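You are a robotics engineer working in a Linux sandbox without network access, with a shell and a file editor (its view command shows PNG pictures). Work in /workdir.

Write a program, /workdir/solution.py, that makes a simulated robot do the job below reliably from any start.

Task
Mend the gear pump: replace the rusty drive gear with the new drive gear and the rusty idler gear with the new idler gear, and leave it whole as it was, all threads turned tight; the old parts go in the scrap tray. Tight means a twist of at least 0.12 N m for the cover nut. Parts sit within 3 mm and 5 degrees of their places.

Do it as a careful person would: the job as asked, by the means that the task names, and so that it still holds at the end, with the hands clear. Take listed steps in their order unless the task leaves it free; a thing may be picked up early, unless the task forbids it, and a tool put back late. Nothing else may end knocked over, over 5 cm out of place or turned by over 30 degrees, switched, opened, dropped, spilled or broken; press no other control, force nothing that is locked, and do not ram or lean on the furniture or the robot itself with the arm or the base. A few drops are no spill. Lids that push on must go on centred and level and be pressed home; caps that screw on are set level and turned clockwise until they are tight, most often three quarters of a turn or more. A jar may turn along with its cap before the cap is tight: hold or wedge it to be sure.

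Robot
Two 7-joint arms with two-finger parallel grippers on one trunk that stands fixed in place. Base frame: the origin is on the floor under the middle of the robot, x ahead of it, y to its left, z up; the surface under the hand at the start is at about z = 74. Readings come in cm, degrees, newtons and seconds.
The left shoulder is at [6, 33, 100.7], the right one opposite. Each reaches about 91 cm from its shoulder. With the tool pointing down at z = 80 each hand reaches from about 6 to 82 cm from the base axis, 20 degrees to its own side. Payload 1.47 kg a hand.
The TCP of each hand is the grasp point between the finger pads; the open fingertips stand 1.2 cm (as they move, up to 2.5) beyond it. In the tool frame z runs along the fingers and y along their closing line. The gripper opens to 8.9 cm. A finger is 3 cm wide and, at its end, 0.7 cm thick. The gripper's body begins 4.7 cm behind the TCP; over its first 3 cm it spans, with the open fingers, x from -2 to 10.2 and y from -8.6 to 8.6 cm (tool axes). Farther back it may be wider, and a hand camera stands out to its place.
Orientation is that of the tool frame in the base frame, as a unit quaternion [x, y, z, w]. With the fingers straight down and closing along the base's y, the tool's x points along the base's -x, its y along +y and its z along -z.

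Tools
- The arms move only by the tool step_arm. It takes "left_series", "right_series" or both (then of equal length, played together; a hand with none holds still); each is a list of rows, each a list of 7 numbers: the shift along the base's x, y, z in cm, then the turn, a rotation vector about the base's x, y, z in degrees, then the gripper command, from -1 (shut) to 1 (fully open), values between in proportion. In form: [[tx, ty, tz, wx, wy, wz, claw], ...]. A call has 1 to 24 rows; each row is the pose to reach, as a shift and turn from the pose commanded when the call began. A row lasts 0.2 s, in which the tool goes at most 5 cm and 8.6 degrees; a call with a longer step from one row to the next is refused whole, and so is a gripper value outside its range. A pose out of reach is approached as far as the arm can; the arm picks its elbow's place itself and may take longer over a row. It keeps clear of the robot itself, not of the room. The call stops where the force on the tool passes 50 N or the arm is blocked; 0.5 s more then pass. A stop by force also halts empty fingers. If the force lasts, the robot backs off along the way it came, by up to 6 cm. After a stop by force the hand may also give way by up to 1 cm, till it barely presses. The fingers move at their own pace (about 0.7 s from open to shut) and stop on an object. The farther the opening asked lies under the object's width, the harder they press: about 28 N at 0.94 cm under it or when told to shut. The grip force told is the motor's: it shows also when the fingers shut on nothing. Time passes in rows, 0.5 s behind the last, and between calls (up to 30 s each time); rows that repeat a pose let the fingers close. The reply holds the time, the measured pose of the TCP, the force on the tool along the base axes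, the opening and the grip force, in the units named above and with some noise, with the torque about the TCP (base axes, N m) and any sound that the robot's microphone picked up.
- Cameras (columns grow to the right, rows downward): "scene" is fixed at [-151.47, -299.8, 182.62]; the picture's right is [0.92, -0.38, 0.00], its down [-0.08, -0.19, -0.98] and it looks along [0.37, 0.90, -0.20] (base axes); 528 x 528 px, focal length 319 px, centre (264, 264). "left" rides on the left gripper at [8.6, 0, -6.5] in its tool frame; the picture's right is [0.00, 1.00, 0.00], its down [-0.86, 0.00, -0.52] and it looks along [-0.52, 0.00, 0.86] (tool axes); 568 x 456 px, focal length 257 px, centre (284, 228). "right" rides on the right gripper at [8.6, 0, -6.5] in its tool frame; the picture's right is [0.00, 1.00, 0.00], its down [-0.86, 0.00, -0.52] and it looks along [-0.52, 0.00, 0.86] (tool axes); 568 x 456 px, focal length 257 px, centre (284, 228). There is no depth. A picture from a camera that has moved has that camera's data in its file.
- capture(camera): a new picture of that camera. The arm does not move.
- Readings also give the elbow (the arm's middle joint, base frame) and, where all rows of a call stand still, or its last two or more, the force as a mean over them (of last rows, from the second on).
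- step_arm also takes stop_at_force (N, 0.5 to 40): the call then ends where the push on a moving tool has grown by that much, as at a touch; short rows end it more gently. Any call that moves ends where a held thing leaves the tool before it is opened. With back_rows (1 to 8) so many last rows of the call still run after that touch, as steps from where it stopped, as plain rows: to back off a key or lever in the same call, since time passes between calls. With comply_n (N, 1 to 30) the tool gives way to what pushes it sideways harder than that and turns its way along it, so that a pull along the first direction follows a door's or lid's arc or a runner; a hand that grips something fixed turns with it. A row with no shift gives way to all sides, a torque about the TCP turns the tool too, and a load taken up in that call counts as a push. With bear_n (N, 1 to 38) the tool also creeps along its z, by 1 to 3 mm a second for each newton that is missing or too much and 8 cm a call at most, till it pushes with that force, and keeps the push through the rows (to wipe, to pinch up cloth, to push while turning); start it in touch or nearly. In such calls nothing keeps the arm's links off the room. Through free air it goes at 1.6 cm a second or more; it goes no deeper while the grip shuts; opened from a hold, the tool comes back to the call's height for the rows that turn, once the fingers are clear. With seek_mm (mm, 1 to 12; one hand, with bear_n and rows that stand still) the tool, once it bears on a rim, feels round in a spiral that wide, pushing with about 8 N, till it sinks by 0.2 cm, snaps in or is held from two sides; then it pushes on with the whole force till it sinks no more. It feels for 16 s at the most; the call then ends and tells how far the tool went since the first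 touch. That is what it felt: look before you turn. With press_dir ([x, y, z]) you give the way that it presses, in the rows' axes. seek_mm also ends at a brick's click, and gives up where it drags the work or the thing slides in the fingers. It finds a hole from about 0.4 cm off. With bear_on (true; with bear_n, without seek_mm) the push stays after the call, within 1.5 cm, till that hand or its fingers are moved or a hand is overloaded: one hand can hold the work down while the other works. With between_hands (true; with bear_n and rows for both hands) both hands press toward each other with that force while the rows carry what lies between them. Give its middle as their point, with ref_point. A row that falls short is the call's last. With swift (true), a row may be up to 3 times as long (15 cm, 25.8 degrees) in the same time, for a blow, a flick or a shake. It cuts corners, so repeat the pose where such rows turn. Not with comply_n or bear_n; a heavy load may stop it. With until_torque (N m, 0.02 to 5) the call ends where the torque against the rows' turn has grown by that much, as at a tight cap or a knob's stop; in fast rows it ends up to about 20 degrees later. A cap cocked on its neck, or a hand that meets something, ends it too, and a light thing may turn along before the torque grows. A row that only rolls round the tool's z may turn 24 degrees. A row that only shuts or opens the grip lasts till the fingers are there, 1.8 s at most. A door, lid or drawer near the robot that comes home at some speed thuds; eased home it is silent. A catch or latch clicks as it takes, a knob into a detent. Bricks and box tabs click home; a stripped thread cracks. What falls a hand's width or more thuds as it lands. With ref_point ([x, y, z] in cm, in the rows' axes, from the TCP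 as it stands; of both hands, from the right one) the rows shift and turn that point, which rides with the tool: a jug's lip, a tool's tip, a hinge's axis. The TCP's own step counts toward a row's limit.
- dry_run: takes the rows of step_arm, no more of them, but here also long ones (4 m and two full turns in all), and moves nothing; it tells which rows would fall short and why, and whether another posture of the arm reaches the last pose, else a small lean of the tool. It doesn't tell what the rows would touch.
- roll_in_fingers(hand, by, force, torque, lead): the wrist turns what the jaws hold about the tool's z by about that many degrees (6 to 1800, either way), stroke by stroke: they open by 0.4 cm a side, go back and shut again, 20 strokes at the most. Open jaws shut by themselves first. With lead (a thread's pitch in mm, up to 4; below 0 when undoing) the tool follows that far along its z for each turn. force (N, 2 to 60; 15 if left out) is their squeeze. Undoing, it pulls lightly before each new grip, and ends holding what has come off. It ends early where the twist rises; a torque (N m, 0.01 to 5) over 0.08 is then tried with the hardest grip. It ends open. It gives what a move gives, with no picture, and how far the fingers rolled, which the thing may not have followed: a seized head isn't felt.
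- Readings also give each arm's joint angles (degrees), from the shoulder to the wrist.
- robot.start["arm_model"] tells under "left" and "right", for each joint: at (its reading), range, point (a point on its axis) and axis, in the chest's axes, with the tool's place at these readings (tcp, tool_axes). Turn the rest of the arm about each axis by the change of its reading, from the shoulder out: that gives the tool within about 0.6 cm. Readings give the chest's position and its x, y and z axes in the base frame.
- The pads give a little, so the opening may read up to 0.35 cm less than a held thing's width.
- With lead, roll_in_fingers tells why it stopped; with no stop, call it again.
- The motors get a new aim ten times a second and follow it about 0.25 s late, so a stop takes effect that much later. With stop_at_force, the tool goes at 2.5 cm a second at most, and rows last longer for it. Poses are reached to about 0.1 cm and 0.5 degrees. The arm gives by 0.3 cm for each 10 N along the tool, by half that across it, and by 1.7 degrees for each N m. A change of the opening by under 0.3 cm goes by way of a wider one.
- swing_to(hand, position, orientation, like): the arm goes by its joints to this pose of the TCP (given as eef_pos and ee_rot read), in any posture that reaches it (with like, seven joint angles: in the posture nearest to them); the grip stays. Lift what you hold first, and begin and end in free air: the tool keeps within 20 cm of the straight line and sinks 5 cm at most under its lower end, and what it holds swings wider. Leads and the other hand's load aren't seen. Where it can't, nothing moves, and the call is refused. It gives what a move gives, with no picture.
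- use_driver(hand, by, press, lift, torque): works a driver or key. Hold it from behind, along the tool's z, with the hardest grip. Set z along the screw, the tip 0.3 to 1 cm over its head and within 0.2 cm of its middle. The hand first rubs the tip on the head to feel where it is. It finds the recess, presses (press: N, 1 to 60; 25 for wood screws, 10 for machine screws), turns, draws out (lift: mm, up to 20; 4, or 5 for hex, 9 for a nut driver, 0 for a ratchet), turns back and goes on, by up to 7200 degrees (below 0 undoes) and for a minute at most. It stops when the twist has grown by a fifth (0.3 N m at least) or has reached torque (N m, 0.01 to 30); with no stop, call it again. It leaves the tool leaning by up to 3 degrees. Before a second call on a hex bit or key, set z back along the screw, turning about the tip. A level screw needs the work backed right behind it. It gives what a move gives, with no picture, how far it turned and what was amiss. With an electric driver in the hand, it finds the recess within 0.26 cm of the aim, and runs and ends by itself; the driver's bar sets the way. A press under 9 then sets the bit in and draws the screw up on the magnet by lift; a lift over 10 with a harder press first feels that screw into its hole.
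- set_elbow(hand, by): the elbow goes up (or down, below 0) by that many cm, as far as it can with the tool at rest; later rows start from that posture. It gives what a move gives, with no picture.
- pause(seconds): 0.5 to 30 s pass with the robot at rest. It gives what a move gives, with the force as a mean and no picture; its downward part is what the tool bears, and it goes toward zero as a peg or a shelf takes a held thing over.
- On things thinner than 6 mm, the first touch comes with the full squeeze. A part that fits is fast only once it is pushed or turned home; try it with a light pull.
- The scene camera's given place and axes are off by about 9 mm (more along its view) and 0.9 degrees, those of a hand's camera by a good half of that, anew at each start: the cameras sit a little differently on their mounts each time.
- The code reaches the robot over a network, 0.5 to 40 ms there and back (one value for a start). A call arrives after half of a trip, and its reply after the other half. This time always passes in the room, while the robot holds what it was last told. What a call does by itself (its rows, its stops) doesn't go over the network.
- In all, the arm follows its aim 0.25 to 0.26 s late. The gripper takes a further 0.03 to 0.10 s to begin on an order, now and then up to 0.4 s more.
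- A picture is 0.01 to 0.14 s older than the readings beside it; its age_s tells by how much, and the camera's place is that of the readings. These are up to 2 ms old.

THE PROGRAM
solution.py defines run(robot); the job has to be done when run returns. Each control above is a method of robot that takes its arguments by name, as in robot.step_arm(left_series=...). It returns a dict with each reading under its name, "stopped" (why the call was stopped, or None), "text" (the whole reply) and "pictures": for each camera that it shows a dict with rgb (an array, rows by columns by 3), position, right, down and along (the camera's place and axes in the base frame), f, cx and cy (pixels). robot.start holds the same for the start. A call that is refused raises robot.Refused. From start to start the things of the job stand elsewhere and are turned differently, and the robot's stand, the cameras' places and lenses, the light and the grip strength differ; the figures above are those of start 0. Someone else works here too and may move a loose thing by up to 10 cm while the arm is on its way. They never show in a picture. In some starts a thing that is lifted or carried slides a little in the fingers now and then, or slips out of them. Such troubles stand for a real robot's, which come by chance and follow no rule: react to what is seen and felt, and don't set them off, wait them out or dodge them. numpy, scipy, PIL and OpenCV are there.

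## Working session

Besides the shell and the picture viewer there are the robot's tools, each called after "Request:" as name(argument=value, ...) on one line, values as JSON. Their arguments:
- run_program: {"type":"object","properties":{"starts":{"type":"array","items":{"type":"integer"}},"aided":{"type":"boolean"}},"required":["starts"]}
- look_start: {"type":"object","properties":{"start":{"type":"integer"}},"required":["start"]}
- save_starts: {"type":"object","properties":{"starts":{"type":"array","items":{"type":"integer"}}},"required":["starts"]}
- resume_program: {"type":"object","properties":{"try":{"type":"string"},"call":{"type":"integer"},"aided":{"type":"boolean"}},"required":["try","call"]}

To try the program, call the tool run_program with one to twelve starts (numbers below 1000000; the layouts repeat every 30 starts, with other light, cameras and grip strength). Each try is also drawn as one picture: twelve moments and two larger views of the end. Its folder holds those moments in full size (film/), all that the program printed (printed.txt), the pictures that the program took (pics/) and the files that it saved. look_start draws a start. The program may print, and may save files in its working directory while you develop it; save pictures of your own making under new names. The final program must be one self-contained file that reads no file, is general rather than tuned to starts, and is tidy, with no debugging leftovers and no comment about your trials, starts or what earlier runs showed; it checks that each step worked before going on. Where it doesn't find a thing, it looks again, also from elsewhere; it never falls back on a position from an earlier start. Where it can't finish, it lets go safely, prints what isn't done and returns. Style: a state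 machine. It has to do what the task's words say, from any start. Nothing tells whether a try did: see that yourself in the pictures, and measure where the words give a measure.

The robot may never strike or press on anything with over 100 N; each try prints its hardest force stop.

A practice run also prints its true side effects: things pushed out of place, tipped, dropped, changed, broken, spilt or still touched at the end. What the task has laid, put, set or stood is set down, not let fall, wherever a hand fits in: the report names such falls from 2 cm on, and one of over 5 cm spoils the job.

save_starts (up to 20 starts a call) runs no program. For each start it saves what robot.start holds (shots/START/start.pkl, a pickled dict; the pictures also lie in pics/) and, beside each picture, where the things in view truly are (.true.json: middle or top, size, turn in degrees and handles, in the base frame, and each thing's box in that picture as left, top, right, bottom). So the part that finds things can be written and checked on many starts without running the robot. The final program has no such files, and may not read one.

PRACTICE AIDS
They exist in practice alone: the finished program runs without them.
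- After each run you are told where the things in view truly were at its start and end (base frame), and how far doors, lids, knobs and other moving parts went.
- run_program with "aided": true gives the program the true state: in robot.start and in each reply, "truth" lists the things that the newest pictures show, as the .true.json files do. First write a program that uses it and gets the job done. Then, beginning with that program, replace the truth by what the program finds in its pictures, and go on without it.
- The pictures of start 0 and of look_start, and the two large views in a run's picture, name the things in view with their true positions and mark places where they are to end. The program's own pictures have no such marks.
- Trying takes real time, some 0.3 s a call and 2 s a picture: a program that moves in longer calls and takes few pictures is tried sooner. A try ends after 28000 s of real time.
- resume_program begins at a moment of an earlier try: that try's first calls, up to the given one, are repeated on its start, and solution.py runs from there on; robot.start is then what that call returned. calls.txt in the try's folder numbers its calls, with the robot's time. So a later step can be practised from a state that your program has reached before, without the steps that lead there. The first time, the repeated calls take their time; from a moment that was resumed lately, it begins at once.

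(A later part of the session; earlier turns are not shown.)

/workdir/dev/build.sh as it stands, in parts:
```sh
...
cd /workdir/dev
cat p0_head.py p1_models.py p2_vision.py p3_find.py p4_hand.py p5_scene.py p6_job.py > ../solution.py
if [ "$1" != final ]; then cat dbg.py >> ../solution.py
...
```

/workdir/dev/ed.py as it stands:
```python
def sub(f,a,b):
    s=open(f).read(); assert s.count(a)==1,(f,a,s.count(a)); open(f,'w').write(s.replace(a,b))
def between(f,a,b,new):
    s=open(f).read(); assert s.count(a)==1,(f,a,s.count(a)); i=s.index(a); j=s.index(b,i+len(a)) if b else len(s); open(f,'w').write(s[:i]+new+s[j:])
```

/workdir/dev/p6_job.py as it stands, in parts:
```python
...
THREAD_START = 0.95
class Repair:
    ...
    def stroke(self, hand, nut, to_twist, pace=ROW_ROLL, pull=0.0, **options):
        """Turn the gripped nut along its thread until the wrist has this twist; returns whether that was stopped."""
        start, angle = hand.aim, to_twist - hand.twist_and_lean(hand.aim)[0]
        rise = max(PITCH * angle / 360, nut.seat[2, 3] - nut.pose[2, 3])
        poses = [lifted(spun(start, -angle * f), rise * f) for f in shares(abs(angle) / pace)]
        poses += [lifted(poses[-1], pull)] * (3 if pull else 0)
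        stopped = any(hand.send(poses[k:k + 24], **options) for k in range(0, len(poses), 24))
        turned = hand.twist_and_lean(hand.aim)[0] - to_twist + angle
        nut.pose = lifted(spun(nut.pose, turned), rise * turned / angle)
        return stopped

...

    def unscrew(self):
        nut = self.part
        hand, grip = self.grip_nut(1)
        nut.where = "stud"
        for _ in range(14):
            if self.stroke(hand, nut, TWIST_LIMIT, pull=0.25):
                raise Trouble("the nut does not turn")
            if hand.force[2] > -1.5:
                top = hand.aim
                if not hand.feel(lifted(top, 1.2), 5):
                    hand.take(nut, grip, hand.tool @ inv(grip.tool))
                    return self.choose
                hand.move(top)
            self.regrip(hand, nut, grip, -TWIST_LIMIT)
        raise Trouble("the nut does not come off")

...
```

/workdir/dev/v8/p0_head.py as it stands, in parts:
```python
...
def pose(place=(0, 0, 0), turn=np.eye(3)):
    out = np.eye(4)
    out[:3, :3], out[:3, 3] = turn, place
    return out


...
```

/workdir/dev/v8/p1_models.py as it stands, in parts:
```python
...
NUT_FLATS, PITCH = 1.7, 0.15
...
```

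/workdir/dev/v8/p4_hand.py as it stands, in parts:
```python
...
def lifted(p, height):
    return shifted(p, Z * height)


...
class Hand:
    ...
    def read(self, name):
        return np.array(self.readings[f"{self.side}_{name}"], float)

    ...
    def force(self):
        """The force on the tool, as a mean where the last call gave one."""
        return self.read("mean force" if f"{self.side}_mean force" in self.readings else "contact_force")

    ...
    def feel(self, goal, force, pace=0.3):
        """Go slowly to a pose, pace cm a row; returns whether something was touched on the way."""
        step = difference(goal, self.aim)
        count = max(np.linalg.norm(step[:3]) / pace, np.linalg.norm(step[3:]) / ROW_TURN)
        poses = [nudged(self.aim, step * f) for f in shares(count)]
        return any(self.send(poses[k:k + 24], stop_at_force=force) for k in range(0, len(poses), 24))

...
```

```bash
cd /workdir/dev; python3 - <<'E'
exec(open('ed.py').read())
sub('p6_job.py',"        rise = max(PITCH * angle / 360, nut.seat[2, 3] - nut.pose[2, 3])\n","""        height = nut.pose[2, 3] - nut.seat[2, 3]
        rise = np.clip(height + PITCH * angle / 360, 0, THREAD_START) - height
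""")
sub('p6_job.py',"""            if hand.force[2] > -1.5:
                top = hand.aim
                if not hand.feel(lifted(top, 1.2), 5):
""","""            if hand.force[2] > -1.5 or nut.pose[2, 3] > nut.seat[2, 3] + THREAD_START - 0.05:
                top = hand.aim
                if not hand.feel(lifted(top, 1.2), 10, pace=0.15):
""")
sub('p6_job.py','''    def unscrew(self):
''','''    def unscrew(self):
        """Turn the nut up its stud until a light pull takes it off."""
''')
E
grep -E "STATE|PRINT|INJECT|REFIT|FIND_|GRIP|PLACE|EXAMINE|STRANG" ../runs/032_start118/log.txt | awk '{s=substr($0,2); if (s+0>=380) print}' | head -90 | cut -c1-200
```

```text
[380 t 560.6 r 830] STATE set_aside wear plate rss 453
[384 t 565.0 r 840]   REFIT wear plate held score 0.62 change [ 0.02 -0.02  0.03] [-0.   0.7 -0.2] mid [60.56 27.43 88.04] y60.2 t0.9 TRUE [60.6, 27.4, 87.9] y-30.0 t0 0.0s
[384 t 565.0 r 840]   PLACE [60.5  27.5  74.17] tilt 0 twist,lean -24.0 0.0 cam 0.0
[388 t 574.7 r 856] STATE pick_up rusty drive gear rss 453
[390 t 579.0 r 861]   GRIP left width 1.4 mounts True lean in part 0 twist,lean -51.0 0.0 gaps 0.53
[394 t 586.3 r 870] STATE scrap rusty drive gear rss 453
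[399 t 592.8 r 880]   REFIT rusty drive gear held score 0.48 change [ 0.06 -0.03 -0.01] [ 0.   0.8 -0.3] mid [ 34.45 -29.47  90.87] y30.4 t58.8 TRUE [34.5, -29.6, 90.8] y-59.0 t59 0.1s
[399 t 592.8 r 880]   PLACE [ 34.53 -30.07  77.08] tilt 58 twist,lean 6.0 58.0 cam 0.8
[405 t 604.9 r 897] STATE pick_up rusty idler gear rss 453
[407 t 609.0 r 902]   GRIP left width 1.4 mounts True lean in part 0 twist,lean 12.0 0.0 gaps 0.33
[411 t 616.4 r 910] STATE scrap rusty idler gear rss 453
[415 t 621.8 r 919]   REFIT rusty idler gear held score 0.49 change [ 0.02 -0.04 -0.02] [0.1 0.5 0.2] mid [ 35.18 -23.25  90.15] y32.7 t58.6 TRUE [35.3, -23.3, 90.1] y-92.0 t59 0.0s
[415 t 621.8 r 919]   PLACE [ 34.61 -23.04  77.08] tilt 58 twist,lean 35.0 58.0 cam 0.8
[421 t 632.8 r 934] STATE pick_up new drive gear rss 453
[424 t 636.7 r 939]   GRIP left width 1.4 mounts True lean in part 45 twist,lean 57.0 22.0 gaps 0.41
[426 t 637.7 r 941]   REFIT new drive gear  score 0.49 change [-0.03 -0.09  0.  ] [0.  0.  0.2] mid [ 45.05 -30.72  76.59] y-147.9 t67.0 TRUE [45.1, -30.7, 76.5] y-99.0 t67 0.1s
[431 t 643.9 r 948] STATE mount new drive gear rss 453
[435 t 648.8 r 957]   REFIT new drive gear held score 0.57 change [ 0.01 -0.03 -0.04] [-0.1  0.5 -0.3] mid [46.06  0.29 92.21] y60.2 t0.6 TRUE [46.1, 0.3, 92.1] y120.0 t0 0.0s
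[435 t 648.8 r 957]   PLACE [45.98  0.37 79.67] tilt 0 twist,lean -94.0 45.0 cam -0.7
[442 t 661.2 r 976]   REFIT new drive gear seated score 0.63 change [ 0.02 -0.03 -0.05] [0.2 0.1 0.8] mid [46.    0.34 80.47] y60.8 t0.2 TRUE [46.0, 0.3, 80.3] y121.0 t0 0.4s
[442 t 661.2 r 976] STATE pick_up new idler gear rss 453
[444 t 664.5 r 980]   GRIP left width 1.4 mounts True lean in part 0 twist,lean -66.0 0.0 gaps 0.33
[446 t 665.5 r 982]   REFIT new idler gear  score 0.61 change [ 0.02 -0.05 -0.  ] [ 0.  -0.  -0.1] mid [31.18 -5.89 77.56] y27.0 t0.0 TRUE [31.2, -5.9, 77.4] y-63.0 t0 0.1s
[450 t 671.4 r 988] STATE mount new idler gear rss 453
[451 t 671.4 r 989] INJECT new idler gear row 6 of 7
[453 t 675.0 r 993] PRINT In mount: the new idler gear slipped out of the fingers
[453 t 675.0 r 993] STATE recover new idler gear rss 453
[454 t 676.3 r 995] STATE hunt new idler gear rss 453
[466 t 685.5 r1012]   FIND_GEAR idler [38.48 -2.8  76.49] axis [ 0.86 -0.    0.5 ] 0.19 TRUE  2.5s
[466 t 685.5 r1014]   FIND_GEAR idler [38.08 -3.04 77.18] axis [-0.86  0.   -0.5 ] 0.17 TRUE  2.1s
[466 t 685.5 r1017]   FIND_GEAR idler [39.44 -6.96 82.68] axis [-0.03 -0.97  0.23] 0.21 TRUE  2.4s
[466 t 685.5 r1018]   REFIT new idler gear seated score 0.11 change [ 0.01 -0.    0.01] [-0.   0.   0.3] mid [45.99 -3.23 79.18] y15.3 t0.0 TRUE  1.1s
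[466 t 685.5 r1025]   FIND_COCKED [45.95  0.37 79.58] [0.5 0.  0.1] 0.63 TRUE  6.9s
[466 t 685.5 r1029]   FIND_GEAR idler [38.48 -2.8  76.49] axis [ 0.86 -0.    0.5 ] 0.19 TRUE  3.9s
[466 t 685.5 r1033]   FIND_GEAR idler [38.08 -3.04 77.18] axis [-0.86  0.   -0.5 ] 0.17 TRUE  4.0s
[466 t 685.5 r1037]   FIND_GEAR idler [39.44 -6.96 82.68] axis [-0.03 -0.97  0.23] 0.21 TRUE  4.3s
[466 t 685.5 r1039]   REFIT new idler gear seated score 0.09 change [ 0.01 -0.    0.01] [ 0.  -0.   2.4] mid [45.99 -3.24 79.18] y17.4 t0.0 TRUE  1.8s
[466 t 685.5 r1047]   FIND_COCKED [46.11 -5.41 83.67] [ 2.5 22.5  7.9] 0.16 TRUE  8.6s
[466 t 685.5 r1047]   EXAMINE [38.58 -4.56 74.17] 4.0 False [('new idler gear', 'lost')]
[466 t 685.5 r1047]   STRANGERS [[85.0, 27.0], [78.0, 23.0], [81.0, 34.0]] 0.1s
[478 t 730.3 r1097]   FIND_GEAR idler [78.48 20.3  76.2 ] axis [-0.84 -0.01 -0.55] 0.09 TRUE  2.2s
[478 t 730.3 r1097]   EXAMINE [78.   23.   74.17] 2.5 False [('new idler gear', 'lost')]
[490 t 742.1 r1116]   FIND_GEAR idler [81.84 36.35 76.23] axis [ 1.   -0.01  0.09] 0.11 TRUE  2.6s
[490 t 742.1 r1116]   EXAMINE [81.   34.   74.17] 2.5 False [('new idler gear', 'lost')]
[502 t 754.7 r1138]   FIND_GEAR drive [46.01  0.38 78.07] axis [-0. -0.  1.] 0.61 TRUE [17.9, -11.6, 74.6] y-16.0 t153 4.3s
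[502 t 754.7 r1142]   FIND_GEAR drive [46.    0.38 79.07] axis [ 0. -0.  1.] 0.47 TRUE [17.9, -11.6, 74.6] y-16.0 t153 4.1s
[502 t 754.7 r1146]   FIND_GEAR idler [53.68 -1.17 82.45] axis [ 0.14 -0.99 -0.02] 0.24 TRUE [17.9, -11.6, 74.6] y-16.0 t153 4.0s
[502 t 754.7 r1147]   REFIT new idler gear seated score 0.10 change [-0.  -0.   0.3] [-0.  -0.   0.2] mid [45.98 -3.24 79.47] y15.3 t0.0 TRUE [17.9, -11.6, 74.6] y-16.0 t153 1.3s
[502 t 754.7 r1154]   FIND_COCKED [45.97  0.37 79.62] [-0.1  0.4 30.2] 0.66 TRUE [17.9, -11.6, 74.6] y-16.0 t153 6.8s
[502 t 754.7 r1158]   FIND_GEAR idler [50.    4.48 75.61] axis [1.   0.   0.01] 0.33 TRUE [17.9, -11.6, 74.6] y-16.0 t153 4.3s
[502 t 754.7 r1162]   FIND_GEAR idler [42.89  4.78 77.08] axis [-0.9  -0.03  0.44] 0.28 TRUE [17.9, -11.6, 74.6] y-16.0 t153 3.9s
[502 t 754.7 r1165]   FIND_GEAR idler [53.68 -1.17 82.45] axis [ 0.14 -0.99 -0.02] 0.24 TRUE [17.9, -11.6, 74.6] y-16.0 t153 3.4s
[502 t 754.7 r1167]   REFIT new idler gear seated score 0.09 change [-0.    0.    0.31] [-0.  -0.  -0.8] mid [45.98 -3.23 79.48] y14.3 t0.0 TRUE [17.9, -11.6, 74.6] y-16.0 t153 1.1s
[502 t 754.7 r1173]   FIND_COCKED [43.26 -4.25 81.53] [-10.8  20.4   7.3] 0.16 TRUE [17.9, -11.6, 74.6] y-16.0 t153 6.5s
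[502 t 754.7 r1173]   EXAMINE [45.98 -1.43 74.17] 8.0 False [('new idler gear', 'lost')]
[518 t 799.7 r1223]   FIND_GEAR idler [ 34.03 -22.56  76.49] axis [-0.86  0.51  0.02] 0.40 TRUE [17.9, -11.6, 74.6] y-16.0 t153 3.9s
[518 t 799.7 r1226]   FIND_GEAR idler [ 34.07 -22.56  76.43] axis [-0.86  0.51  0.05] 0.37 TRUE [17.9, -11.6, 74.6] y-16.0 t153 3.7s
[518 t 799.7 r1230]   FIND_GEAR drive [ 32.07 -30.64  76.59] axis [-0.14  0.94 -0.31] 0.33 TRUE [17.9, -11.6, 74.6] y-16.0 t153 3.9s
[518 t 799.7 r1234]   FIND_GEAR drive [ 32.07 -30.64  76.59] axis [-0.14  0.94 -0.31] 0.33 TRUE [17.9, -11.6, 74.6] y-16.0 t153 3.7s
[518 t 799.7 r1238]   FIND_GEAR idler [ 29.25 -22.1   76.76] axis [-0.97 -0.    0.24] 0.16 TRUE [17.9, -11.6, 74.6] y-16.0 t153 3.9s
[518 t 799.7 r1242]   FIND_GEAR idler [ 29.21 -21.08  77.07] axis [-0.97  0.07  0.25] 0.18 TRUE [17.9, -11.6, 74.6] y-16.0 t153 3.8s
[518 t 799.7 r1242]   EXAMINE [ 34.57 -27.25  74.07] 8.0 False [('new idler gear', 'lost')]
[547 t 851.8 r1301]   STRANGERS [[86.5, 28.5], [86.5, 46.5], [82.5, 53.5], [86.5, 13.0], [81.0, 43.5]] 0.2s
[562 t 866.5 r1323]   FIND_GEAR idler [79.   42.27 76.44] axis [0.57 0.64 0.52] 0.11 TRUE [17.9, -11.6, 74.6] y-17.0 t153 2.0s
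[562 t 866.5 r1323]   EXAMINE [81.   43.5  74.17] 2.5 False [('new idler gear', 'lost')]
[576 t 882.6 r1348]   FIND_GEAR idler [ 55.07 -25.36  76.49] axis [ 0.94 -0.    0.35] 0.35 TRUE  3.4s
[576 t 882.6 r1351]   FIND_GEAR idler [ 54.04 -15.86  79.76] axis [0.89 0.09 0.45] 0.22 TRUE  2.7s
[576 t 882.6 r1351]   EXAMINE [ 52.97 -20.28  74.06] 7.0 False [('new idler gear', 'lost')]
[588 t 898.1 r1373]   FIND_GEAR idler [ 54.83 -34.79  76.02] axis [ 1.   -0.    0.01] 0.44 TRUE  3.4s
[588 t 898.1 r1376]   FIND_GEAR idler [ 53.65 -38.84  79.6 ] axis [ 0.    0.88 -0.48] 0.24 TRUE  3.2s
[588 t 898.1 r1377]   EXAMINE [ 52.93 -34.28  74.07] 7.0 False [('new idler gear', 'lost')]
[588 t 898.1 r1377] PRINT In hunt: the new idler gear is not to be seen
[588 t 898.1 r1377] STATE recover new idler gear rss 453
[588 t 898.1 r1377] STATE hunt new idler gear rss 453
[603 t 921.1 r1406]   FIND_GEAR idler [40.1  -7.53 75.84] axis [-1.    0.    0.06] 0.21 TRUE  2.3s
[603 t 921.1 r1408]   FIND_GEAR idler [40.18 -7.3  77.32] axis [-1.   -0.    0.06] 0.26 TRUE  2.1s
[603 t 921.1 r1410]   FIND_GEAR idler [40.64 -3.43 82.66] axis [ 1.   -0.02 -0.05] 0.22 TRUE  2.2s
[603 t 921.1 r1411]   REFIT new idler gear seated score 0.08 change [ 0.   -0.    0.06] [-0.  -0.  -0.3] mid [45.99 -3.24 79.23] y14.7 t0.0 TRUE  1.0s
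[603 t 921.1 r1417]   FIND_COCKED [45.96  0.34 79.6 ] [-0.5 -0.  30.1] 0.63 TRUE  6.0s
[603 t 921.1 r1419]   FIND_GEAR idler [40.1  -7.53 75.84] axis [-1.    0.    0.06] 0.21 TRUE  2.1s
[603 t 921.1 r1421]   FIND_GEAR idler [40.18 -7.3  77.32] axis [-1.   -0.    0.06] 0.26 TRUE  1.9s
[603 t 921.1 r1423]   FIND_GEAR idler [40.63 -3.41 82.56] axis [ 1.   -0.02 -0.06] 0.24 TRUE  2.1s
[603 t 921.1 r1425]   REFIT new idler gear seated score 0.07 change [-0.    0.    0.06] [-0.  -0.  -0.7] mid [45.99 -3.23 79.23] y14.3 t0.0 TRUE  1.2s
[603 t 921.1 r1432]   FIND_COCKED [49.38 -1.79 84.63] [ -2.  -20.1  11.1] 0.14 TRUE  7.0s
[603 t 921.1 r1432]   EXAMINE [38.58 -4.56 74.17] 4.0 False [('new idler gear', 'lost')]
[603 t 921.1 r1432]   STRANGERS [[82.0, 36.0], [77.0, -47.5], [56.5, 51.0], [54.5, 43.5]] 0.1s
[615 t 960.9 r1474]   FIND_GEAR idler [55.88 45.66 76.68] axis [ 0.94 -0.01  0.35] 0.11 TRUE  2.0s
[615 t 960.9 r1474]   EXAMINE [54.5  43.5  74.17] 2.5 False [('new idler gear', 'lost')]
[629 t 977.3 r1497]   FIND_GEAR idler [ 74.72 -48.7   76.12] axis [-0.98  0.    0.18] 0.10 TRUE  2.3s
[629 t 977.3 r1497]   EXAMINE [ 77.   -47.5   74.17] 2.5 False [('new idler gear', 'lost')]
```

View /workdir/runs/032_start118/film.png

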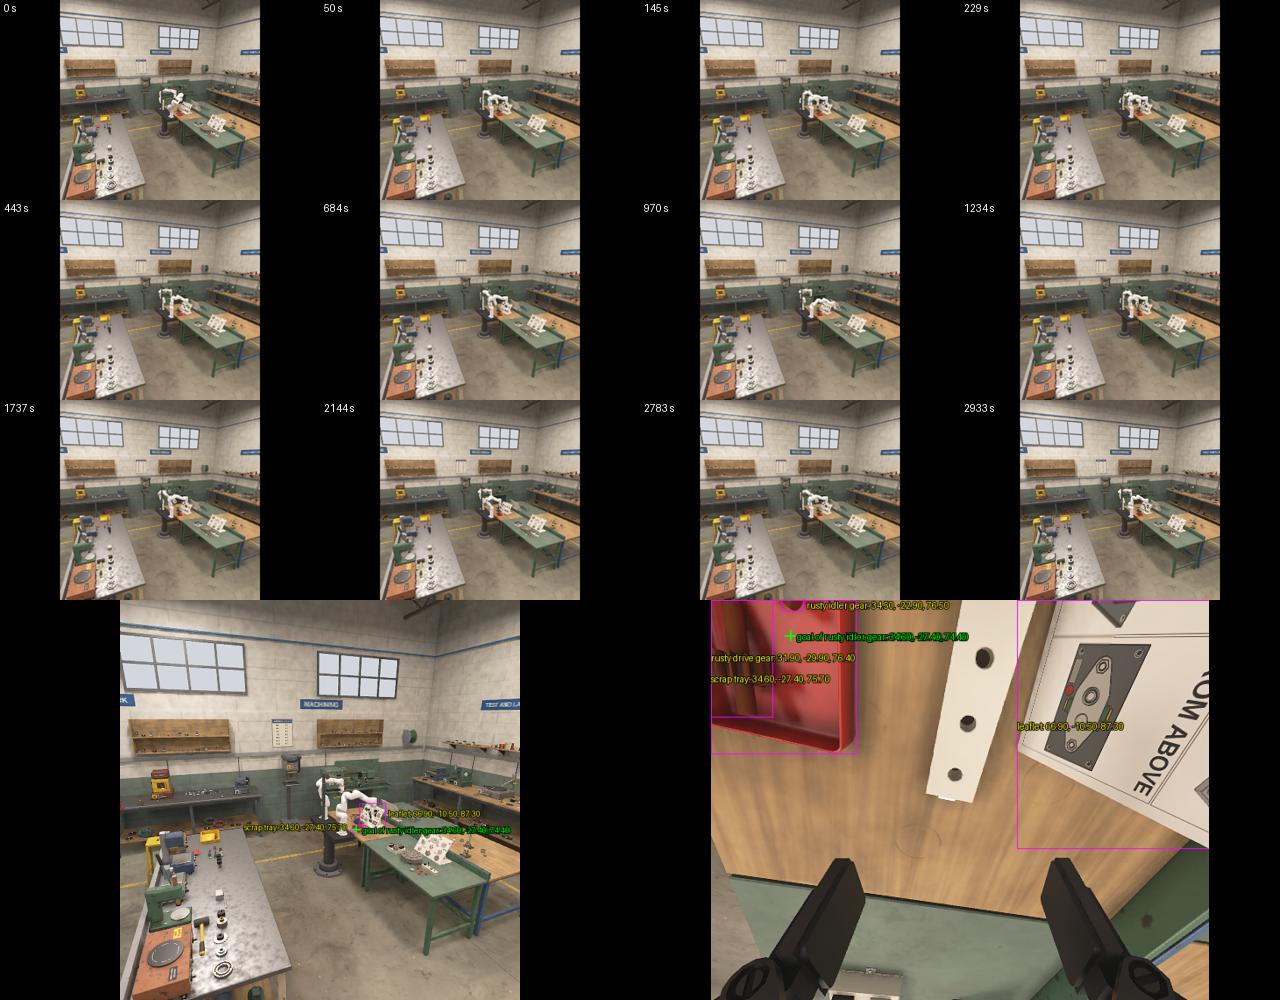

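```bash
cd /workdir/dev; grep -E "STATE|PRINT|INJECT|REFIT|FIND_|GRIP|PLACE|EXAMINE|STRANG|COLOUR" ../runs/032_start120/log.txt | awk '{s=substr($0,2); if (s+0>=385 && s+0<=720) print}' | grep -v -E "FIND_GEAR.* 0\.[012][0-9] TRUE|FIND_COCKED|seated" | cut -c1-190
```

```text
[395 t 640.8 r1060]   EXAMINE [50.98  3.55 74.09] 8.0 False [('new idler gear', 'lost')]
[409 t 685.8 r1104]   FIND_GEAR idler [ 41.48 -18.21  76.56] axis [ 0.92 -0.    0.38] 0.40 TRUE [88.9, 42.6, 76.1] y-153.0 t90 4.0s
[409 t 685.8 r1108]   FIND_GEAR drive [ 35.96 -25.75  76.42] axis [-0.28  0.96 -0.01] 0.42 TRUE [88.9, 42.6, 76.1] y-153.0 t90 3.8s
[409 t 685.8 r1108]   COLOUR_FITS rusty drive gear True 0.1s
[409 t 685.8 r1112]   FIND_GEAR idler [ 41.48 -18.21  76.56] axis [ 0.92 -0.    0.38] 0.40 TRUE [88.9, 42.6, 76.1] y-153.0 t90 4.0s
[409 t 685.8 r1116]   FIND_GEAR idler [ 41.48 -18.21  76.56] axis [ 0.92 -0.    0.38] 0.37 TRUE [88.9, 42.6, 76.1] y-153.0 t90 3.7s
[409 t 685.8 r1124]   EXAMINE [ 39.92 -22.39  74.01] 8.0 False [('new idler gear', 'lost')]
[437 t 737.7 r1173]   STRANGERS [[90.5, 43.0], [91.5, 36.5]] 0.2s
[449 t 747.0 r1192]   EXAMINE [ 57.98 -15.3   74.01] 7.0 False [('new idler gear', 'lost')]
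[461 t 763.4 r1212]   FIND_GEAR drive [ 55.85 -25.21  75.86] axis [ 0.98 -0.01 -0.21] 0.33 TRUE [88.9, 42.6, 76.1] y-153.0 t90 3.4s
[461 t 763.4 r1215]   COLOUR_FITS rusty drive gear False 0.1s
[461 t 763.4 r1215]   EXAMINE [ 57.97 -29.3   74.02] 7.0 False [('new idler gear', 'lost')]
[461 t 763.4 r1215] PRINT In hunt: the new idler gear is not to be seen
[461 t 763.4 r1215] STATE recover new idler gear rss 342
[461 t 763.4 r1215] STATE hunt new idler gear rss 342
[475 t 784.5 r1238]   EXAMINE [55.06 33.73 74.09] 4.0 False [('new idler gear', 'lost')]
[475 t 784.5 r1238]   STRANGERS [[90.0, 43.0], [90.5, 52.0], [88.5, 32.5]] 0.1s
[487 t 796.6 r1260]   FIND_GEAR drive [50.97  5.31 78.99] axis [ 0. -0.  1.] 0.45 TRUE [88.9, 42.6, 76.1] y-153.0 t90 3.6s
[487 t 796.6 r1282]   FIND_GEAR idler [47.63  5.21 82.65] axis [-1.    0.01  0.09] 0.30 TRUE [88.9, 42.6, 76.1] y-153.0 t90 3.8s
[487 t 796.6 r1290]   EXAMINE [50.98  3.55 74.09] 8.0 False [('new idler gear', 'lost')]
[501 t 840.2 r1330]   FIND_GEAR drive [ 35.95 -25.74  76.43] axis [-0.28  0.96 -0.01] 0.38 TRUE [88.9, 42.6, 76.1] y-153.0 t90 3.8s
[501 t 840.2 r1334]   FIND_GEAR drive [ 35.95 -25.74  76.43] axis [-0.28  0.96 -0.01] 0.38 TRUE [88.9, 42.6, 76.1] y-153.0 t90 3.9s
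[501 t 840.2 r1338]   FIND_GEAR idler [ 41.64 -18.23  76.18] axis [ 0.93 -0.01  0.36] 0.32 TRUE [88.9, 42.6, 76.1] y-153.0 t90 4.0s
[501 t 840.2 r1342]   FIND_GEAR idler [ 41.51 -18.21  76.54] axis [ 0.92 -0.01  0.39] 0.37 TRUE [88.9, 42.6, 76.1] y-153.0 t90 3.7s
[501 t 840.2 r1350]   EXAMINE [ 40.01 -22.26  73.96] 8.0 False [('new idler gear', 'lost')]
[529 t 893.0 r1398]   STRANGERS [[90.5, 43.5], [91.5, 36.5]] 0.2s
[541 t 903.2 r1413]   FIND_GEAR idler [ 56.09 -12.96  75.99] axis [-1.   -0.    0.05] 0.38 TRUE [88.9, 42.6, 76.1] y-153.0 t90 3.2s
[541 t 903.2 r1416]   COLOUR_FITS rusty idler gear False 0.1s
[541 t 903.2 r1416]   COLOUR_FITS new idler gear True 0.1s
[541 t 903.2 r1416]   EXAMINE [ 57.98 -15.3   74.01] 7.0 False [('new idler gear', 'lost')]
[553 t 920.0 r1437]   FIND_GEAR idler [ 57.96 -32.93  76.16] axis [ 0.01 -1.   -0.03] 0.33 TRUE [88.9, 42.6, 76.1] y-153.0 t90 3.5s
[553 t 920.0 r1440]   COLOUR_FITS rusty idler gear False 0.2s
[553 t 920.0 r1440]   COLOUR_FITS new idler gear True 0.2s
[553 t 920.0 r1440]   EXAMINE [ 57.97 -29.3   74.02] 7.0 False [('new idler gear', 'lost')]
[553 t 920.0 r1440] PRINT In hunt: the new idler gear is not to be seen
[553 t 920.0 r1440] STATE recover new idler gear rss 345
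[553 t 920.0 r1440] STATE hunt new idler gear rss 345
[568 t 941.6 r1463]   EXAMINE [55.06 33.73 74.09] 4.0 False [('new idler gear', 'lost')]
[568 t 941.6 r1463]   STRANGERS [[90.0, 46.0], [90.5, 59.5], [90.5, 50.5], [91.0, 33.5], [90.5, 29.0]] 0.1s
[580 t 955.3 r1486]   FIND_GEAR drive [51.    5.37 78.99] axis [-0.  0.  1.] 0.44 TRUE [88.9, 42.6, 76.1] y-153.0 t90 3.7s
[580 t 955.3 r1515]   EXAMINE [50.98  3.55 74.09] 8.0 False [('new idler gear', 'lost')]
[594 t1001.0 r1558]   FIND_GEAR drive [ 35.96 -25.75  76.45] axis [-0.28  0.96 -0.01] 0.41 TRUE [88.9, 42.6, 76.1] y-153.0 t90 3.8s
[594 t1001.0 r1562]   FIND_GEAR idler [ 41.48 -18.2   76.56] axis [ 0.92 -0.    0.4 ] 0.41 TRUE [88.9, 42.6, 76.1] y-153.0 t90 3.5s
[594 t1001.0 r1565]   FIND_GEAR drive [ 35.96 -25.75  76.45] axis [-0.28  0.96 -0.01] 0.41 TRUE [88.9, 42.6, 76.1] y-153.0 t90 3.6s
[594 t1001.0 r1569]   FIND_GEAR drive [ 35.96 -25.75  76.44] axis [-0.28  0.96 -0.01] 0.41 TRUE [88.9, 42.6, 76.1] y-153.0 t90 3.5s
[594 t1001.0 r1577]   EXAMINE [ 40.02 -22.25  73.92] 8.0 False [('new idler gear', 'lost')]
[623 t1055.0 r1627]   STRANGERS [[91.5, 36.5]] 0.2s
[635 t1065.8 r1646]   FIND_GEAR idler [ 58.72 -15.22  79.98] axis [ 0.93 -0.    0.36] 0.30 TRUE [88.9, 42.6, 76.1] y-153.0 t90 3.1s
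[635 t1065.8 r1647]   COLOUR_FITS rusty idler gear False 0.1s
[635 t1065.8 r1647]   COLOUR_FITS new idler gear True 0.1s
[635 t1065.8 r1647]   EXAMINE [ 57.98 -15.3   74.01] 7.0 True [('new idler gear', 'loose')]
[635 t1065.8 r1647] STATE pick_up new idler gear rss 345
[638 t1076.9 r1656]   GRIP right width 1.4 mounts True lean in part 45 twist,lean -14.0 25.0 gaps 0.39
[640 t1078.0 r1658]   REFIT new idler gear  score 0.10 change [-0.95  0.65 -0.  ] [-9.3 -0.  -3.3] mid [ 57.3  -14.57  79.8 ] y-10.7 t69.1 TRUE [88.9, 42.6, 76.1] y-153.0 t90 0.1s
[640 t1078.0 r1658] PRINT In pick_up: the new idler gear is not where it was
[640 t1078.0 r1658] STATE recover new idler gear rss 345
[641 t1079.0 r1659] STATE hunt new idler gear rss 345
[653 t1088.7 r1675]   FIND_GEAR idler [ 55.97 -12.96  75.91] axis [-0.99  0.    0.14] 0.40 TRUE [88.9, 42.6, 76.1] y-153.0 t90 2.6s
[653 t1088.7 r1677]   COLOUR_FITS rusty idler gear False 0.1s
[653 t1088.7 r1677]   COLOUR_FITS new idler gear True 0.1s
[653 t1088.7 r1677]   COLOUR_FITS rusty idler gear False 0.1s
[653 t1088.7 r1677]   COLOUR_FITS new idler gear True 0.1s
[653 t1088.7 r1677]   EXAMINE [ 58.72 -15.22  74.09] 4.0 True [('new idler gear', 'loose')]
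[653 t1088.7 r1677] STATE pick_up new idler gear rss 345
[655 t1097.8 r1686]   GRIP right width 1.4 mounts True lean in part 45 twist,lean 70.0 44.0 gaps 0.39
[657 t1098.8 r1688]   REFIT new idler gear  score 0.16 change [-0.05 -0.49  0.  ] [ -0.1 -10.   -0.2] mid [ 58.54 -11.93  79.58] y174.3 t89.4 TRUE [88.9, 42.6, 76.1] y-153.0 t90 0.1s
[657 t1098.8 r1688] PRINT In pick_up: the new idler gear is not where it was
[657 t1098.8 r1688] STATE recover new idler gear rss 345
[658 t1099.7 r1689] STATE hunt new idler gear rss 345
[670 t1110.1 r1705]   FIND_GEAR idler [ 55.98 -13.63  76.21] axis [-0.99  0.    0.16] 0.32 TRUE [88.9, 42.6, 76.1] y-153.0 t90 2.6s
[670 t1110.1 r1708]   COLOUR_FITS rusty idler gear False 0.1s
[670 t1110.1 r1708]   COLOUR_FITS new idler gear True 0.1s
[670 t1110.1 r1708]   EXAMINE [ 58.59 -11.94  74.09] 4.0 False [('new idler gear', 'lost')]
[670 t1110.1 r1708]   STRANGERS [[72.0, -6.5]] 0.1s
[686 t1134.7 r1736]   EXAMINE [72.   -6.5  74.09] 2.5 False [('new idler gear', 'lost')]
[698 t1147.9 r1756]   FIND_GEAR drive [50.04  4.23 76.38] axis [ 0.06 -0.95 -0.31] 0.67 TRUE [88.9, 42.6, 76.1] y-153.0 t90 4.1s
[698 t1147.9 r1760]   FIND_GEAR drive [50.97  5.3  78.99] axis [-0. -0.  1.] 0.44 TRUE [88.9, 42.6, 76.1] y-153.0 t90 3.9s
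[698 t1147.9 r1772]   COLOUR_FITS rusty drive gear False 0.2s
[698 t1147.9 r1794]   EXAMINE [50.98  3.55 74.09] 8.0 False [('new idler gear', 'lost')]
[712 t1192.5 r1844]   FIND_GEAR idler [ 41.48 -18.2   76.56] axis [ 0.92 -0.    0.4 ] 0.42 TRUE [88.9, 42.6, 76.1] y-153.0 t90 4.3s
[712 t1192.5 r1848]   FIND_GEAR idler [ 41.48 -18.19  76.56] axis [ 0.92 -0.    0.4 ] 0.42 TRUE [88.9, 42.6, 76.1] y-153.0 t90 4.0s
[712 t1192.5 r1856]   FIND_GEAR drive [ 35.96 -25.75  76.42] axis [-0.28  0.96 -0.  ] 0.40 TRUE [88.9, 42.6, 76.1] y-153.0 t90 3.9s
[712 t1192.5 r1864]   EXAMINE [ 39.94 -22.33  73.9 ] 8.0 False [('new idler gear', 'lost')]
```

```bash
cd /workdir/dev; for r in 119 121 122; do echo == $r; grep -n -E "shut to|short|go home" ../runs/032_start$r/log.txt | cut -c1-120; done; n=$(grep -n "18.7 cm" ../runs/032_start121/log.txt | cut -d: -f1); sed -n "$((n-32)),$((n+22))p" ../runs/032_start121/log.txt | grep -v LOOK | cut -c1-230
```

```text
== 119
321:[317 t 547.5 r 799] PRINT In pick_up: the fingers shut to 0.0 cm on the wear plate, not to 5.6
== 121
329:[316 t 566.2 r 886]    dry {'stopped': None, 'text': 'left hand would fall short: row 2, 3 (row 2: the arm is stretc
330:[317 t 566.2 r 886]    dry {'stopped': None, 'text': 'left hand would fall short: row 1 (row 1: the arm is stretched
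331:[318 t 566.2 r 887]    dry {'stopped': None, 'text': 'left hand would fall short: row 2, 3, 4 (row 2: the arm is str
332:[319 t 566.2 r 888]    dry {'stopped': None, 'text': 'left hand would fall short: row 1 (row 1: the arm is stretched
333:[320 t 566.2 r 889]    dry {'stopped': None, 'text': 'left hand would fall short: row 1, 2, 3 (row 1: the arm is str
334:[321 t 566.2 r 889]    dry {'stopped': None, 'text': 'left hand would fall short: row 1 (row 1: the arm is stretched
335:[322 t 566.2 r 890]    dry {'stopped': None, 'text': 'left hand would fall short: row 2 (row 2: the arm is stretched
336:[323 t 566.2 r 890]    dry {'stopped': None, 'text': 'left hand would fall short: row 2, 3 (row 2: the arm is stretc
337:[324 t 566.2 r 891]    dry {'stopped': None, 'text': 'left hand would fall short: row 2, 3 (row 2: the arm is stretc
338:[325 t 566.2 r 891]    dry {'stopped': None, 'text': 'left hand would fall short: row 2, 3, 4 (row 2: the arm is str
339:[326 t 566.2 r 892]    dry {'stopped': None, 'text': 'left hand would fall short: row 2, 3 (row 2: the arm is stretc
340:[327 t 566.2 r 892]    dry {'stopped': None, 'text': 'left hand would fall short: row 2, 3, 4, 5, 6 (row 2: the arm 
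341:[328 t 566.2 r 893]    dry {'stopped': None, 'text': 'left hand would fall short: row 2, 3 (row 2: the arm is stretc
342:[329 t 566.2 r 894]    dry {'stopped': None, 'text': 'left hand would fall short: row 2 (row 2: the arm is stretched
343:[330 t 566.2 r 894]    dry {'stopped': None, 'text': 'left hand would fall short: row 2, 3 (row 2: the arm is stretc
344:[331 t 566.2 r 895]    dry {'stopped': None, 'text': 'left hand would fall short: row 2, 3 (row 2: the arm is stretc
345:[332 t 566.2 r 895]    dry {'stopped': None, 'text': 'left hand would fall short: row 2, 3, 4 (row 2: the arm is str
346:[333 t 566.2 r 896]    dry {'stopped': None, 'text': 'left hand would fall short: row 2, 3 (row 2: the arm is stretc
347:[334 t 566.2 r 896]    dry {'stopped': None, 'text': 'left hand would fall short: row 2, 3, 4, 5, 6 (row 2: the arm 
348:[335 t 566.2 r 897]    dry {'stopped': None, 'text': 'left hand would fall short: row 2, 3 (row 2: the arm is stretc
349:[336 t 566.2 r 898]    dry {'stopped': None, 'text': 'left hand would fall short: row 1 (row 1: the arm is stretched
350:[337 t 566.2 r 898]    dry {'stopped': None, 'text': 'left hand would fall short: row 2, 3 (row 2: the arm is stretc
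351:[338 t 566.2 r 899]    dry {'stopped': None, 'text': 'left hand would fall short: row 2, 3 (row 2: the arm is stretc
352:[339 t 566.2 r 899]    dry {'stopped': None, 'text': 'left hand would fall short: row 2, 3, 4 (row 2: the arm is str
353:[340 t 566.2 r 900]    dry {'stopped': None, 'text': 'left hand would fall short: row 2, 3 (row 2: the arm is stretc
354:[341 t 566.2 r 901]    dry {'stopped': None, 'text': 'left hand would fall short: row 2, 3, 4, 5, 6 (row 2: the arm 
355:[342 t 566.2 r 901]    dry {'stopped': None, 'text': 'left hand would fall short: row 2, 3 (row 2: the arm is stretc
356:[343 t 566.2 r 902]    dry {'stopped': None, 'text': 'left hand would fall short: row 1 (row 1: the arm is stretched
357:[344 t 566.2 r 902]    dry {'stopped': None, 'text': 'left hand would fall short: row 2, 3 (row 2: the arm is stretc
358:[345 t 566.2 r 903]    dry {'stopped': None, 'text': 'left hand would fall short: row 1 (row 1: the arm is stretched
359:[346 t 566.2 r 903]    dry {'stopped': None, 'text': 'left hand would fall short: row 1, 2 (row 1: the arm is stretc
360:[347 t 566.2 r 904]    dry {'stopped': None, 'text': 'left hand would fall short: row 1 (row 1: the arm is stretched
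361:[348 t 566.2 r 905]    dry {'stopped': None, 'text': 'left hand would fall short: row 1, 2, 3 (row 1: the arm is str
362:[349 t 566.2 r 905]    dry {'stopped': None, 'text': 'left hand would fall short: row 1 (row 1: the arm is stretched
363:[350 t 566.2 r 906]    dry {'stopped': None, 'text': 'left hand would fall short: row 2 (row 2: the arm is stretched
364:[351 t 566.2 r 907]    dry {'stopped': None, 'text': 'left hand would fall short: row 2, 3 (row 2: the arm is stretc
365:[352 t 566.2 r 907]    dry {'stopped': None, 'text': 'left hand would fall short: row 2, 3 (row 2: the arm is stretc
366:[353 t 566.2 r 908]    dry {'stopped': None, 'text': 'left hand would fall short: row 2, 3, 4 (row 2: the arm is str
367:[354 t 566.2 r 908]    dry {'stopped': None, 'text': 'left hand would fall short: row 2, 3 (row 2: the arm is stretc
368:[355 t 566.2 r 909]    dry {'stopped': None, 'text': 'left hand would fall short: row 2, 3, 4, 5, 6 (row 2: the arm 
369:[356 t 566.2 r 909]    dry {'stopped': None, 'text': 'left hand would fall short: row 1 (row 1: the arm is stretched
370:[357 t 566.2 r 910]    dry {'stopped': None, 'text': 'left hand would fall short: row 2 (row 2: the arm is stretched
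371:[358 t 566.2 r 910]    dry {'stopped': None, 'text': 'left hand would fall short: row 2, 3 (row 2: the arm is stretc
372:[359 t 566.2 r 911]    dry {'stopped': None, 'text': 'left hand would fall short: row 2 (row 2: the arm is stretched
373:[360 t 566.2 r 913]    dry {'stopped': None, 'text': 'left hand would fall short: row 2 (row 2: the arm is stretched
374:[361 t 566.2 r 914]    dry {'stopped': None, 'text': 'left hand would fall short: row 1 (row 1: the arm is stretched
375:[362 t 566.2 r 915]    dry {'stopped': None, 'text': 'left hand would fall short: row 2, 3 (row 2: the arm is stretc
376:[363 t 566.2 r 915]    dry {'stopped': None, 'text': 'left hand would fall short: row 1 (row 1: the arm is stretched
377:[364 t 566.2 r 916]    dry {'stopped': None, 'text': 'left hand would fall short: row 1 (row 1: the arm is stretched
378:[365 t 566.2 r 916]    dry {'stopped': None, 'text': 'left hand would fall short: row 2, 3 (row 2: the arm is stretc
379:[366 t 566.2 r 917]    dry {'stopped': None, 'text': 'left hand would fall short: row 2 (row 2: the arm is stretched
380:[367 t 566.2 r 918]    dry {'stopped': None, 'text': 'left hand would fall short: row 2, 3, 4 (row 2: the arm is str
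381:[368 t 566.2 r 918]    dry {'stopped': None, 'text': 'left hand would fall short: row 2 (row 2: the arm is stretched
382:[369 t 566.2 r 919]    dry {'stopped': None, 'text': 'left hand would fall short: row 2, 3 (row 2: the arm is stretc
383:[370 t 566.2 r 919]    dry {'stopped': None, 'text': 'left hand would fall short: row 2 (row 2: the arm is stretched
384:[371 t 566.2 r 920]    dry {'stopped': None, 'text': 'left hand would fall short: row 1 (row 1: the arm is stretched
385:[372 t 566.2 r 920]    dry {'stopped': None, 'text': 'left hand would fall short: row 2, 3 (row 2: the arm is stretc
386:[373 t 566.2 r 921]    dry {'stopped': None, 'text': 'left hand would fall short: row 2, 3 (row 2: the arm is stretc
387:[374 t 566.2 r 921]    dry {'stopped': None, 'text': 'left hand would fall short: row 2, 3, 4 (row 2: the arm is str
388:[375 t 566.2 r 922]    dry {'stopped': None, 'text': 'left hand would fall short: row 1 (row 1: the arm is stretched
389:[376 t 566.2 r 923]    dry {'stopped': None, 'text': 'left hand would fall short: row 2, 3, 4, 5, 6 (row 2: the arm 
390:[377 t 566.2 r 923]    dry {'stopped': None, 'text': 'left hand would fall short: row 1 (row 1: the arm is stretched
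391:[378 t 566.2 r 924]    dry {'stopped': None, 'text': 'left hand would fall short: row 2 (row 2: the arm is stretched
393:[379 t 570.9 r 926] PRINT In set_aside: the left hand fell 18.7 cm and 2 degrees short (None)
397:[381 t 572.0 r 929]    dry {'stopped': None, 'text': 'left hand would fall short: row 1 (row 1: the arm is stretched
398:[382 t 572.0 r 929]    dry {'stopped': None, 'text': 'left hand would fall short: row 1 (row 1: the arm is stretched
399:[383 t 572.0 r 930]    dry {'stopped': None, 'text': 'left hand would fall short: row 1, 2 (row 1: the arm is stretc
400:[384 t 572.0 r 930]    dry {'stopped': None, 'text': 'left hand would fall short: row 1 (row 1: the arm is stretched
401:[385 t 572.0 r 931]    dry {'stopped': None, 'text': 'left hand would fall short: row 1, 2, 3, 4 (row 1: the arm is 
402:[386 t 572.0 r 931]    dry {'stopped': None, 'text': 'left hand would fall short: row 1 (row 1: the arm is stretched
403:[387 t 572.0 r 931]    dry {'stopped': None, 'text': 'left hand would fall short: row 1 (row 1: the arm is stretched
404:[388 t 572.0 r 932]    dry {'stopped': None, 'text': 'left hand would fall short: row 1 (row 1: the arm is stretched
405:[389 t 572.0 r 932]    dry {'stopped': None, 'text': 'left hand would fall short: row 1 (row 1: the arm is stretched
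406:[390 t 572.0 r 932]    dry {'stopped': None, 'text': 'left hand would fall short: row 1, 2 (row 1: the arm is stretc
408:[392 t 573.8 r 934] PRINT In set_aside: the left hand fell 37.7 cm and 121 degrees short (None)
412:[394 t 574.8 r 937]    dry {'stopped': None, 'text': 'left hand would fall short: row 1 (row 1: the arm is stretched
413:[395 t 574.8 r 937]    dry {'stopped': None, 'text': 'left hand would fall short: row 1 (row 1: the arm is stretched
414:[396 t 574.8 r 938]    dry {'stopped': None, 'text': 'left hand would fall short: row 1, 2 (row 1: the arm is stretc
465:[445 t 646.1 r1041] PRINT In pick_up: the fingers shut to 0.0 cm on the wear plate, not to 5.6
== 122
372:[364 t 639.9 r1059] PRINT In mount: the pump cover does not go home
[348 t 566.2 r 905]    dry {'stopped': None, 'text': 'left hand would fall short: row 1, 2, 3 (row 1: the arm is stretched; short by 2.2 cm and 0.0 degrees; another posture of the arm rea
[349 t 566.2 r 905]    dry {'stopped': None, 'text': 'left hand would fall short: row 1 (row 1: the arm is stretched; short by 2.2 cm and 0.0 degrees; another posture of the arm reaches t
[350 t 566.2 r 906]    dry {'stopped': None, 'text': 'left hand would fall short: row 2 (row 2: the arm is stretched; short by 6.4 cm and 0.0 degrees; another posture of the arm reaches t
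[351 t 566.2 r 907]    dry {'stopped': None, 'text': 'left hand would fall short: row 2, 3 (row 2: the arm is stretched; short by 2.2 cm and 0.0 degrees; another posture of the arm reache
[352 t 566.2 r 907]    dry {'stopped': None, 'text': 'left hand would fall short: row 2, 3 (row 2: the arm is stretched; short by 2.2 cm and 0.0 degrees; another posture of the arm reache
[353 t 566.2 r 908]    dry {'stopped': None, 'text': 'left hand would fall short: row 2, 3, 4 (row 2: the arm is stretched; short by 2.2 cm and 0.0 degrees; another posture of the arm rea
[354 t 566.2 r 908]    dry {'stopped': None, 'text': 'left hand would fall short: row 2, 3 (row 2: the arm is stretched; short by 2.2 cm and 0.0 degrees; another posture of the arm reache
[355 t 566.2 r 909]    dry {'stopped': None, 'text': 'left hand would fall short: row 2, 3, 4, 5, 6 (row 2: the arm is stretched; short by 2.2 cm and 0.0 degrees; another posture of the a
[356 t 566.2 r 909]    dry {'stopped': None, 'text': 'left hand would fall short: row 1 (row 1: the arm is stretched; short by 2.2 cm and 0.0 degrees; another posture of the arm reaches t
[357 t 566.2 r 910]    dry {'stopped': None, 'text': 'left hand would fall short: row 2 (row 2: the arm is stretched; short by 6.4 cm and 0.0 degrees; another posture of the arm reaches t
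[358 t 566.2 r 910]    dry {'stopped': None, 'text': 'left hand would fall short: row 2, 3 (row 2: the arm is stretched; short by 2.2 cm and 0.0 degrees; another posture of the arm reache
[359 t 566.2 r 911]    dry {'stopped': None, 'text': 'left hand would fall short: row 2 (row 2: the arm is stretched; short by 6.4 cm and 0.0 degrees; another posture of the arm reaches t
[360 t 566.2 r 913]    dry {'stopped': None, 'text': 'left hand would fall short: row 2 (row 2: the arm is stretched; short by 6.4 cm and 0.0 degrees; another posture of the arm reaches t
[361 t 566.2 r 914]    dry {'stopped': None, 'text': 'left hand would fall short: row 1 (row 1: the arm is stretched; short by 2.2 cm and 0.0 degrees; another posture of the arm reaches t
[362 t 566.2 r 915]    dry {'stopped': None, 'text': 'left hand would fall short: row 2, 3 (row 2: the arm is stretched; short by 6.4 cm and 0.0 degrees; another posture of the arm reache
[363 t 566.2 r 915]    dry {'stopped': None, 'text': 'left hand would fall short: row 1 (row 1: the arm is stretched; short by 2.2 cm and 0.0 degrees; another posture of the arm reaches t
[364 t 566.2 r 916]    dry {'stopped': None, 'text': 'left hand would fall short: row 1 (row 1: the arm is stretched; short by 2.2 cm and 0.0 degrees; another posture of the arm reaches t
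[365 t 566.2 r 916]    dry {'stopped': None, 'text': 'left hand would fall short: row 2, 3 (row 2: the arm is stretched; short by 2.2 cm and 0.0 degrees; another posture of the arm reache
[366 t 566.2 r 917]    dry {'stopped': None, 'text': 'left hand would fall short: row 2 (row 2: the arm is stretched; short by 6.4 cm and 0.0 degrees; another posture of the arm reaches t
[367 t 566.2 r 918]    dry {'stopped': None, 'text': 'left hand would fall short: row 2, 3, 4 (row 2: the arm is stretched; short by 2.2 cm and 0.0 degrees; another posture of the arm rea
[368 t 566.2 r 918]    dry {'stopped': None, 'text': 'left hand would fall short: row 2 (row 2: the arm is stretched; short by 6.4 cm and 0.0 degrees; another posture of the arm reaches t
[369 t 566.2 r 919]    dry {'stopped': None, 'text': 'left hand would fall short: row 2, 3 (row 2: the arm is stretched; short by 6.4 cm and 0.0 degrees; another posture of the arm reache
[370 t 566.2 r 919]    dry {'stopped': None, 'text': 'left hand would fall short: row 2 (row 2: the arm is stretched; short by 6.4 cm and 0.0 degrees; another posture of the arm reaches t
[371 t 566.2 r 920]    dry {'stopped': None, 'text': 'left hand would fall short: row 1 (row 1: the arm is stretched; short by 2.2 cm and 0.0 degrees; another posture of the arm reaches t
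[372 t 566.2 r 920]    dry {'stopped': None, 'text': 'left hand would fall short: row 2, 3 (row 2: the arm is stretched; short by 2.2 cm and 0.0 degrees; another posture of the arm reache
[373 t 566.2 r 921]    dry {'stopped': None, 'text': 'left hand would fall short: row 2, 3 (row 2: the arm is stretched; short by 2.2 cm and 0.0 degrees; another posture of the arm reache
[374 t 566.2 r 921]    dry {'stopped': None, 'text': 'left hand would fall short: row 2, 3, 4 (row 2: the arm is stretched; short by 2.2 cm and 0.0 degrees; another posture of the arm rea
[375 t 566.2 r 922]    dry {'stopped': None, 'text': 'left hand would fall short: row 1 (row 1: the arm is stretched; short by 2.2 cm and 0.0 degrees; another posture of the arm reaches t
[376 t 566.2 r 923]    dry {'stopped': None, 'text': 'left hand would fall short: row 2, 3, 4, 5, 6 (row 2: the arm is stretched; short by 2.2 cm and 0.0 degrees; another posture of the a
[377 t 566.2 r 923]    dry {'stopped': None, 'text': 'left hand would fall short: row 1 (row 1: the arm is stretched; short by 2.2 cm and 0.0 degrees; another posture of the arm reaches t
[378 t 566.2 r 924]    dry {'stopped': None, 'text': 'left hand would fall short: row 2 (row 2: the arm is stretched; short by 6.4 cm and 0.0 degrees; another posture of the arm reaches t
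[379 t 570.9 r 926]    step_ l n6  [58.84  1.63 86.47] F [0.4, -0.3, -1.9] T [-0.03, -0.04, -0.02] op 1.39 28.4 j [24, 71, 15, 22, -6, 110, -31] 
[379 t 570.9 r 926] PRINT In set_aside: the left hand fell 18.7 cm and 2 degrees short (None)
[379 t 570.9 r 926] STATE recover new idler gear rss 342
[380 t 572.0 r 928]    step_ l n10 {'stop_at_force': 15} [58.87  1.69 87.29] F [0.3, 0.2, -2.3] T [-0.04, -0.01, 0.01] op 1.39 27.8 j [25, 71, 14, 20, -5, 112, -31] 
[380 t 572.0 r 928] STATE set_aside new idler gear rss 342
[381 t 572.0 r 929]    dry {'stopped': None, 'text': 'left hand would fall short: row 1 (row 1: the arm is stretched; short by 3.1 cm and 0.0 degrees; another posture of the arm reaches t
[382 t 572.0 r 929]    dry {'stopped': None, 'text': 'left hand would fall short: row 1 (row 1: the arm is stretched; short by 3.1 cm and 0.0 degrees; another posture of the arm reaches t
[383 t 572.0 r 930]    dry {'stopped': None, 'text': 'left hand would fall short: row 1, 2 (row 1: the arm is stretched; short by 3.1 cm and 0.0 degrees; another posture of the arm reache
[384 t 572.0 r 930]    dry {'stopped': None, 'text': 'left hand would fall short: row 1 (row 1: the arm is stretched; short by 3.1 cm and 0.0 degrees; another posture of the arm reaches t
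[385 t 572.0 r 931]    dry {'stopped': None, 'text': 'left hand would fall short: row 1, 2, 3, 4 (row 1: the arm is stretched; short by 3.1 cm and 0.0 degrees; another posture of the arm 
[386 t 572.0 r 931]    dry {'stopped': None, 'text': 'left hand would fall short: row 1 (row 1: the arm is stretched; short by 3.1 cm and 0.0 degrees; another posture of the arm reaches t
[387 t 572.0 r 931]    dry {'stopped': None, 'text': 'left hand would fall short: row 1 (row 1: the arm is stretched; short by 3.1 cm and 0.0 degrees; another posture of the arm reaches t
[388 t 572.0 r 932]    dry {'stopped': None, 'text': 'left hand would fall short: row 1 (row 1: the arm is stretched; short by 3.1 cm and 0.0 degrees; another posture of the arm reaches t
[389 t 572.0 r 932]    dry {'stopped': None, 'text': 'left hand would fall short: row 1 (row 1: the arm is stretched; short by 3.1 cm and 0.0 degrees; another posture of the arm reaches t
[390 t 572.0 r 932]    dry {'stopped': None, 'text': 'left hand would fall short: row 1, 2 (row 1: the arm is stretched; short by 3.1 cm and 0.0 degrees; another posture of the arm reache
[392 t 573.8 r 934]    step_ l n21  [58.76  1.88 89.46] F [0.2, -0.6, -1.6] T [-0.07, -0.09, 0.03] op 1.39 27.8 j [24, 68, 14, 23, -4, 112, -31] 
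[392 t 573.8 r 934] PRINT In set_aside: the left hand fell 37.7 cm and 121 degrees short (None)
[392 t 573.8 r 934] STATE recover new idler gear rss 342
[393 t 574.8 r 936]    step_ l n4 {'stop_at_force': 15} [58.65  2.03 89.76] F [-0.2, 0.5, -2.4] T [-0.04, -0.04, 0.0] op 1.39 27.7 j [24, 67, 14, 23, -4, 112, -31] 
[393 t 574.8 r 936] STATE set_aside new idler gear rss 342
[394 t 574.8 r 937]    dry {'stopped': None, 'text': 'left hand would fall short: row 1 (row 1: the arm is stretched; short by 0.8 cm and 0.0 degrees; another posture of the arm reaches t
[395 t 574.8 r 937]    dry {'stopped': None, 'text': 'left hand would fall short: row 1 (row 1: the arm is stretched; short by 0.8 cm and 0.0 degrees; another posture of the arm reaches t
[396 t 574.8 r 938]    dry {'stopped': None, 'text': 'left hand would fall short: row 1, 2 (row 1: the arm is stretched; short by 0.8 cm and 0.0 degrees; another posture of the arm reache
[398 t 580.3 r 946]    step_ l n21  [54.73 39.29 91.25] F [-0.1, 0.6, -1.5] T [0.03, -0.03, 0.03] op 1.39 27.7 j [-4, 15, -9, 106, 14, 70, 41] 
```

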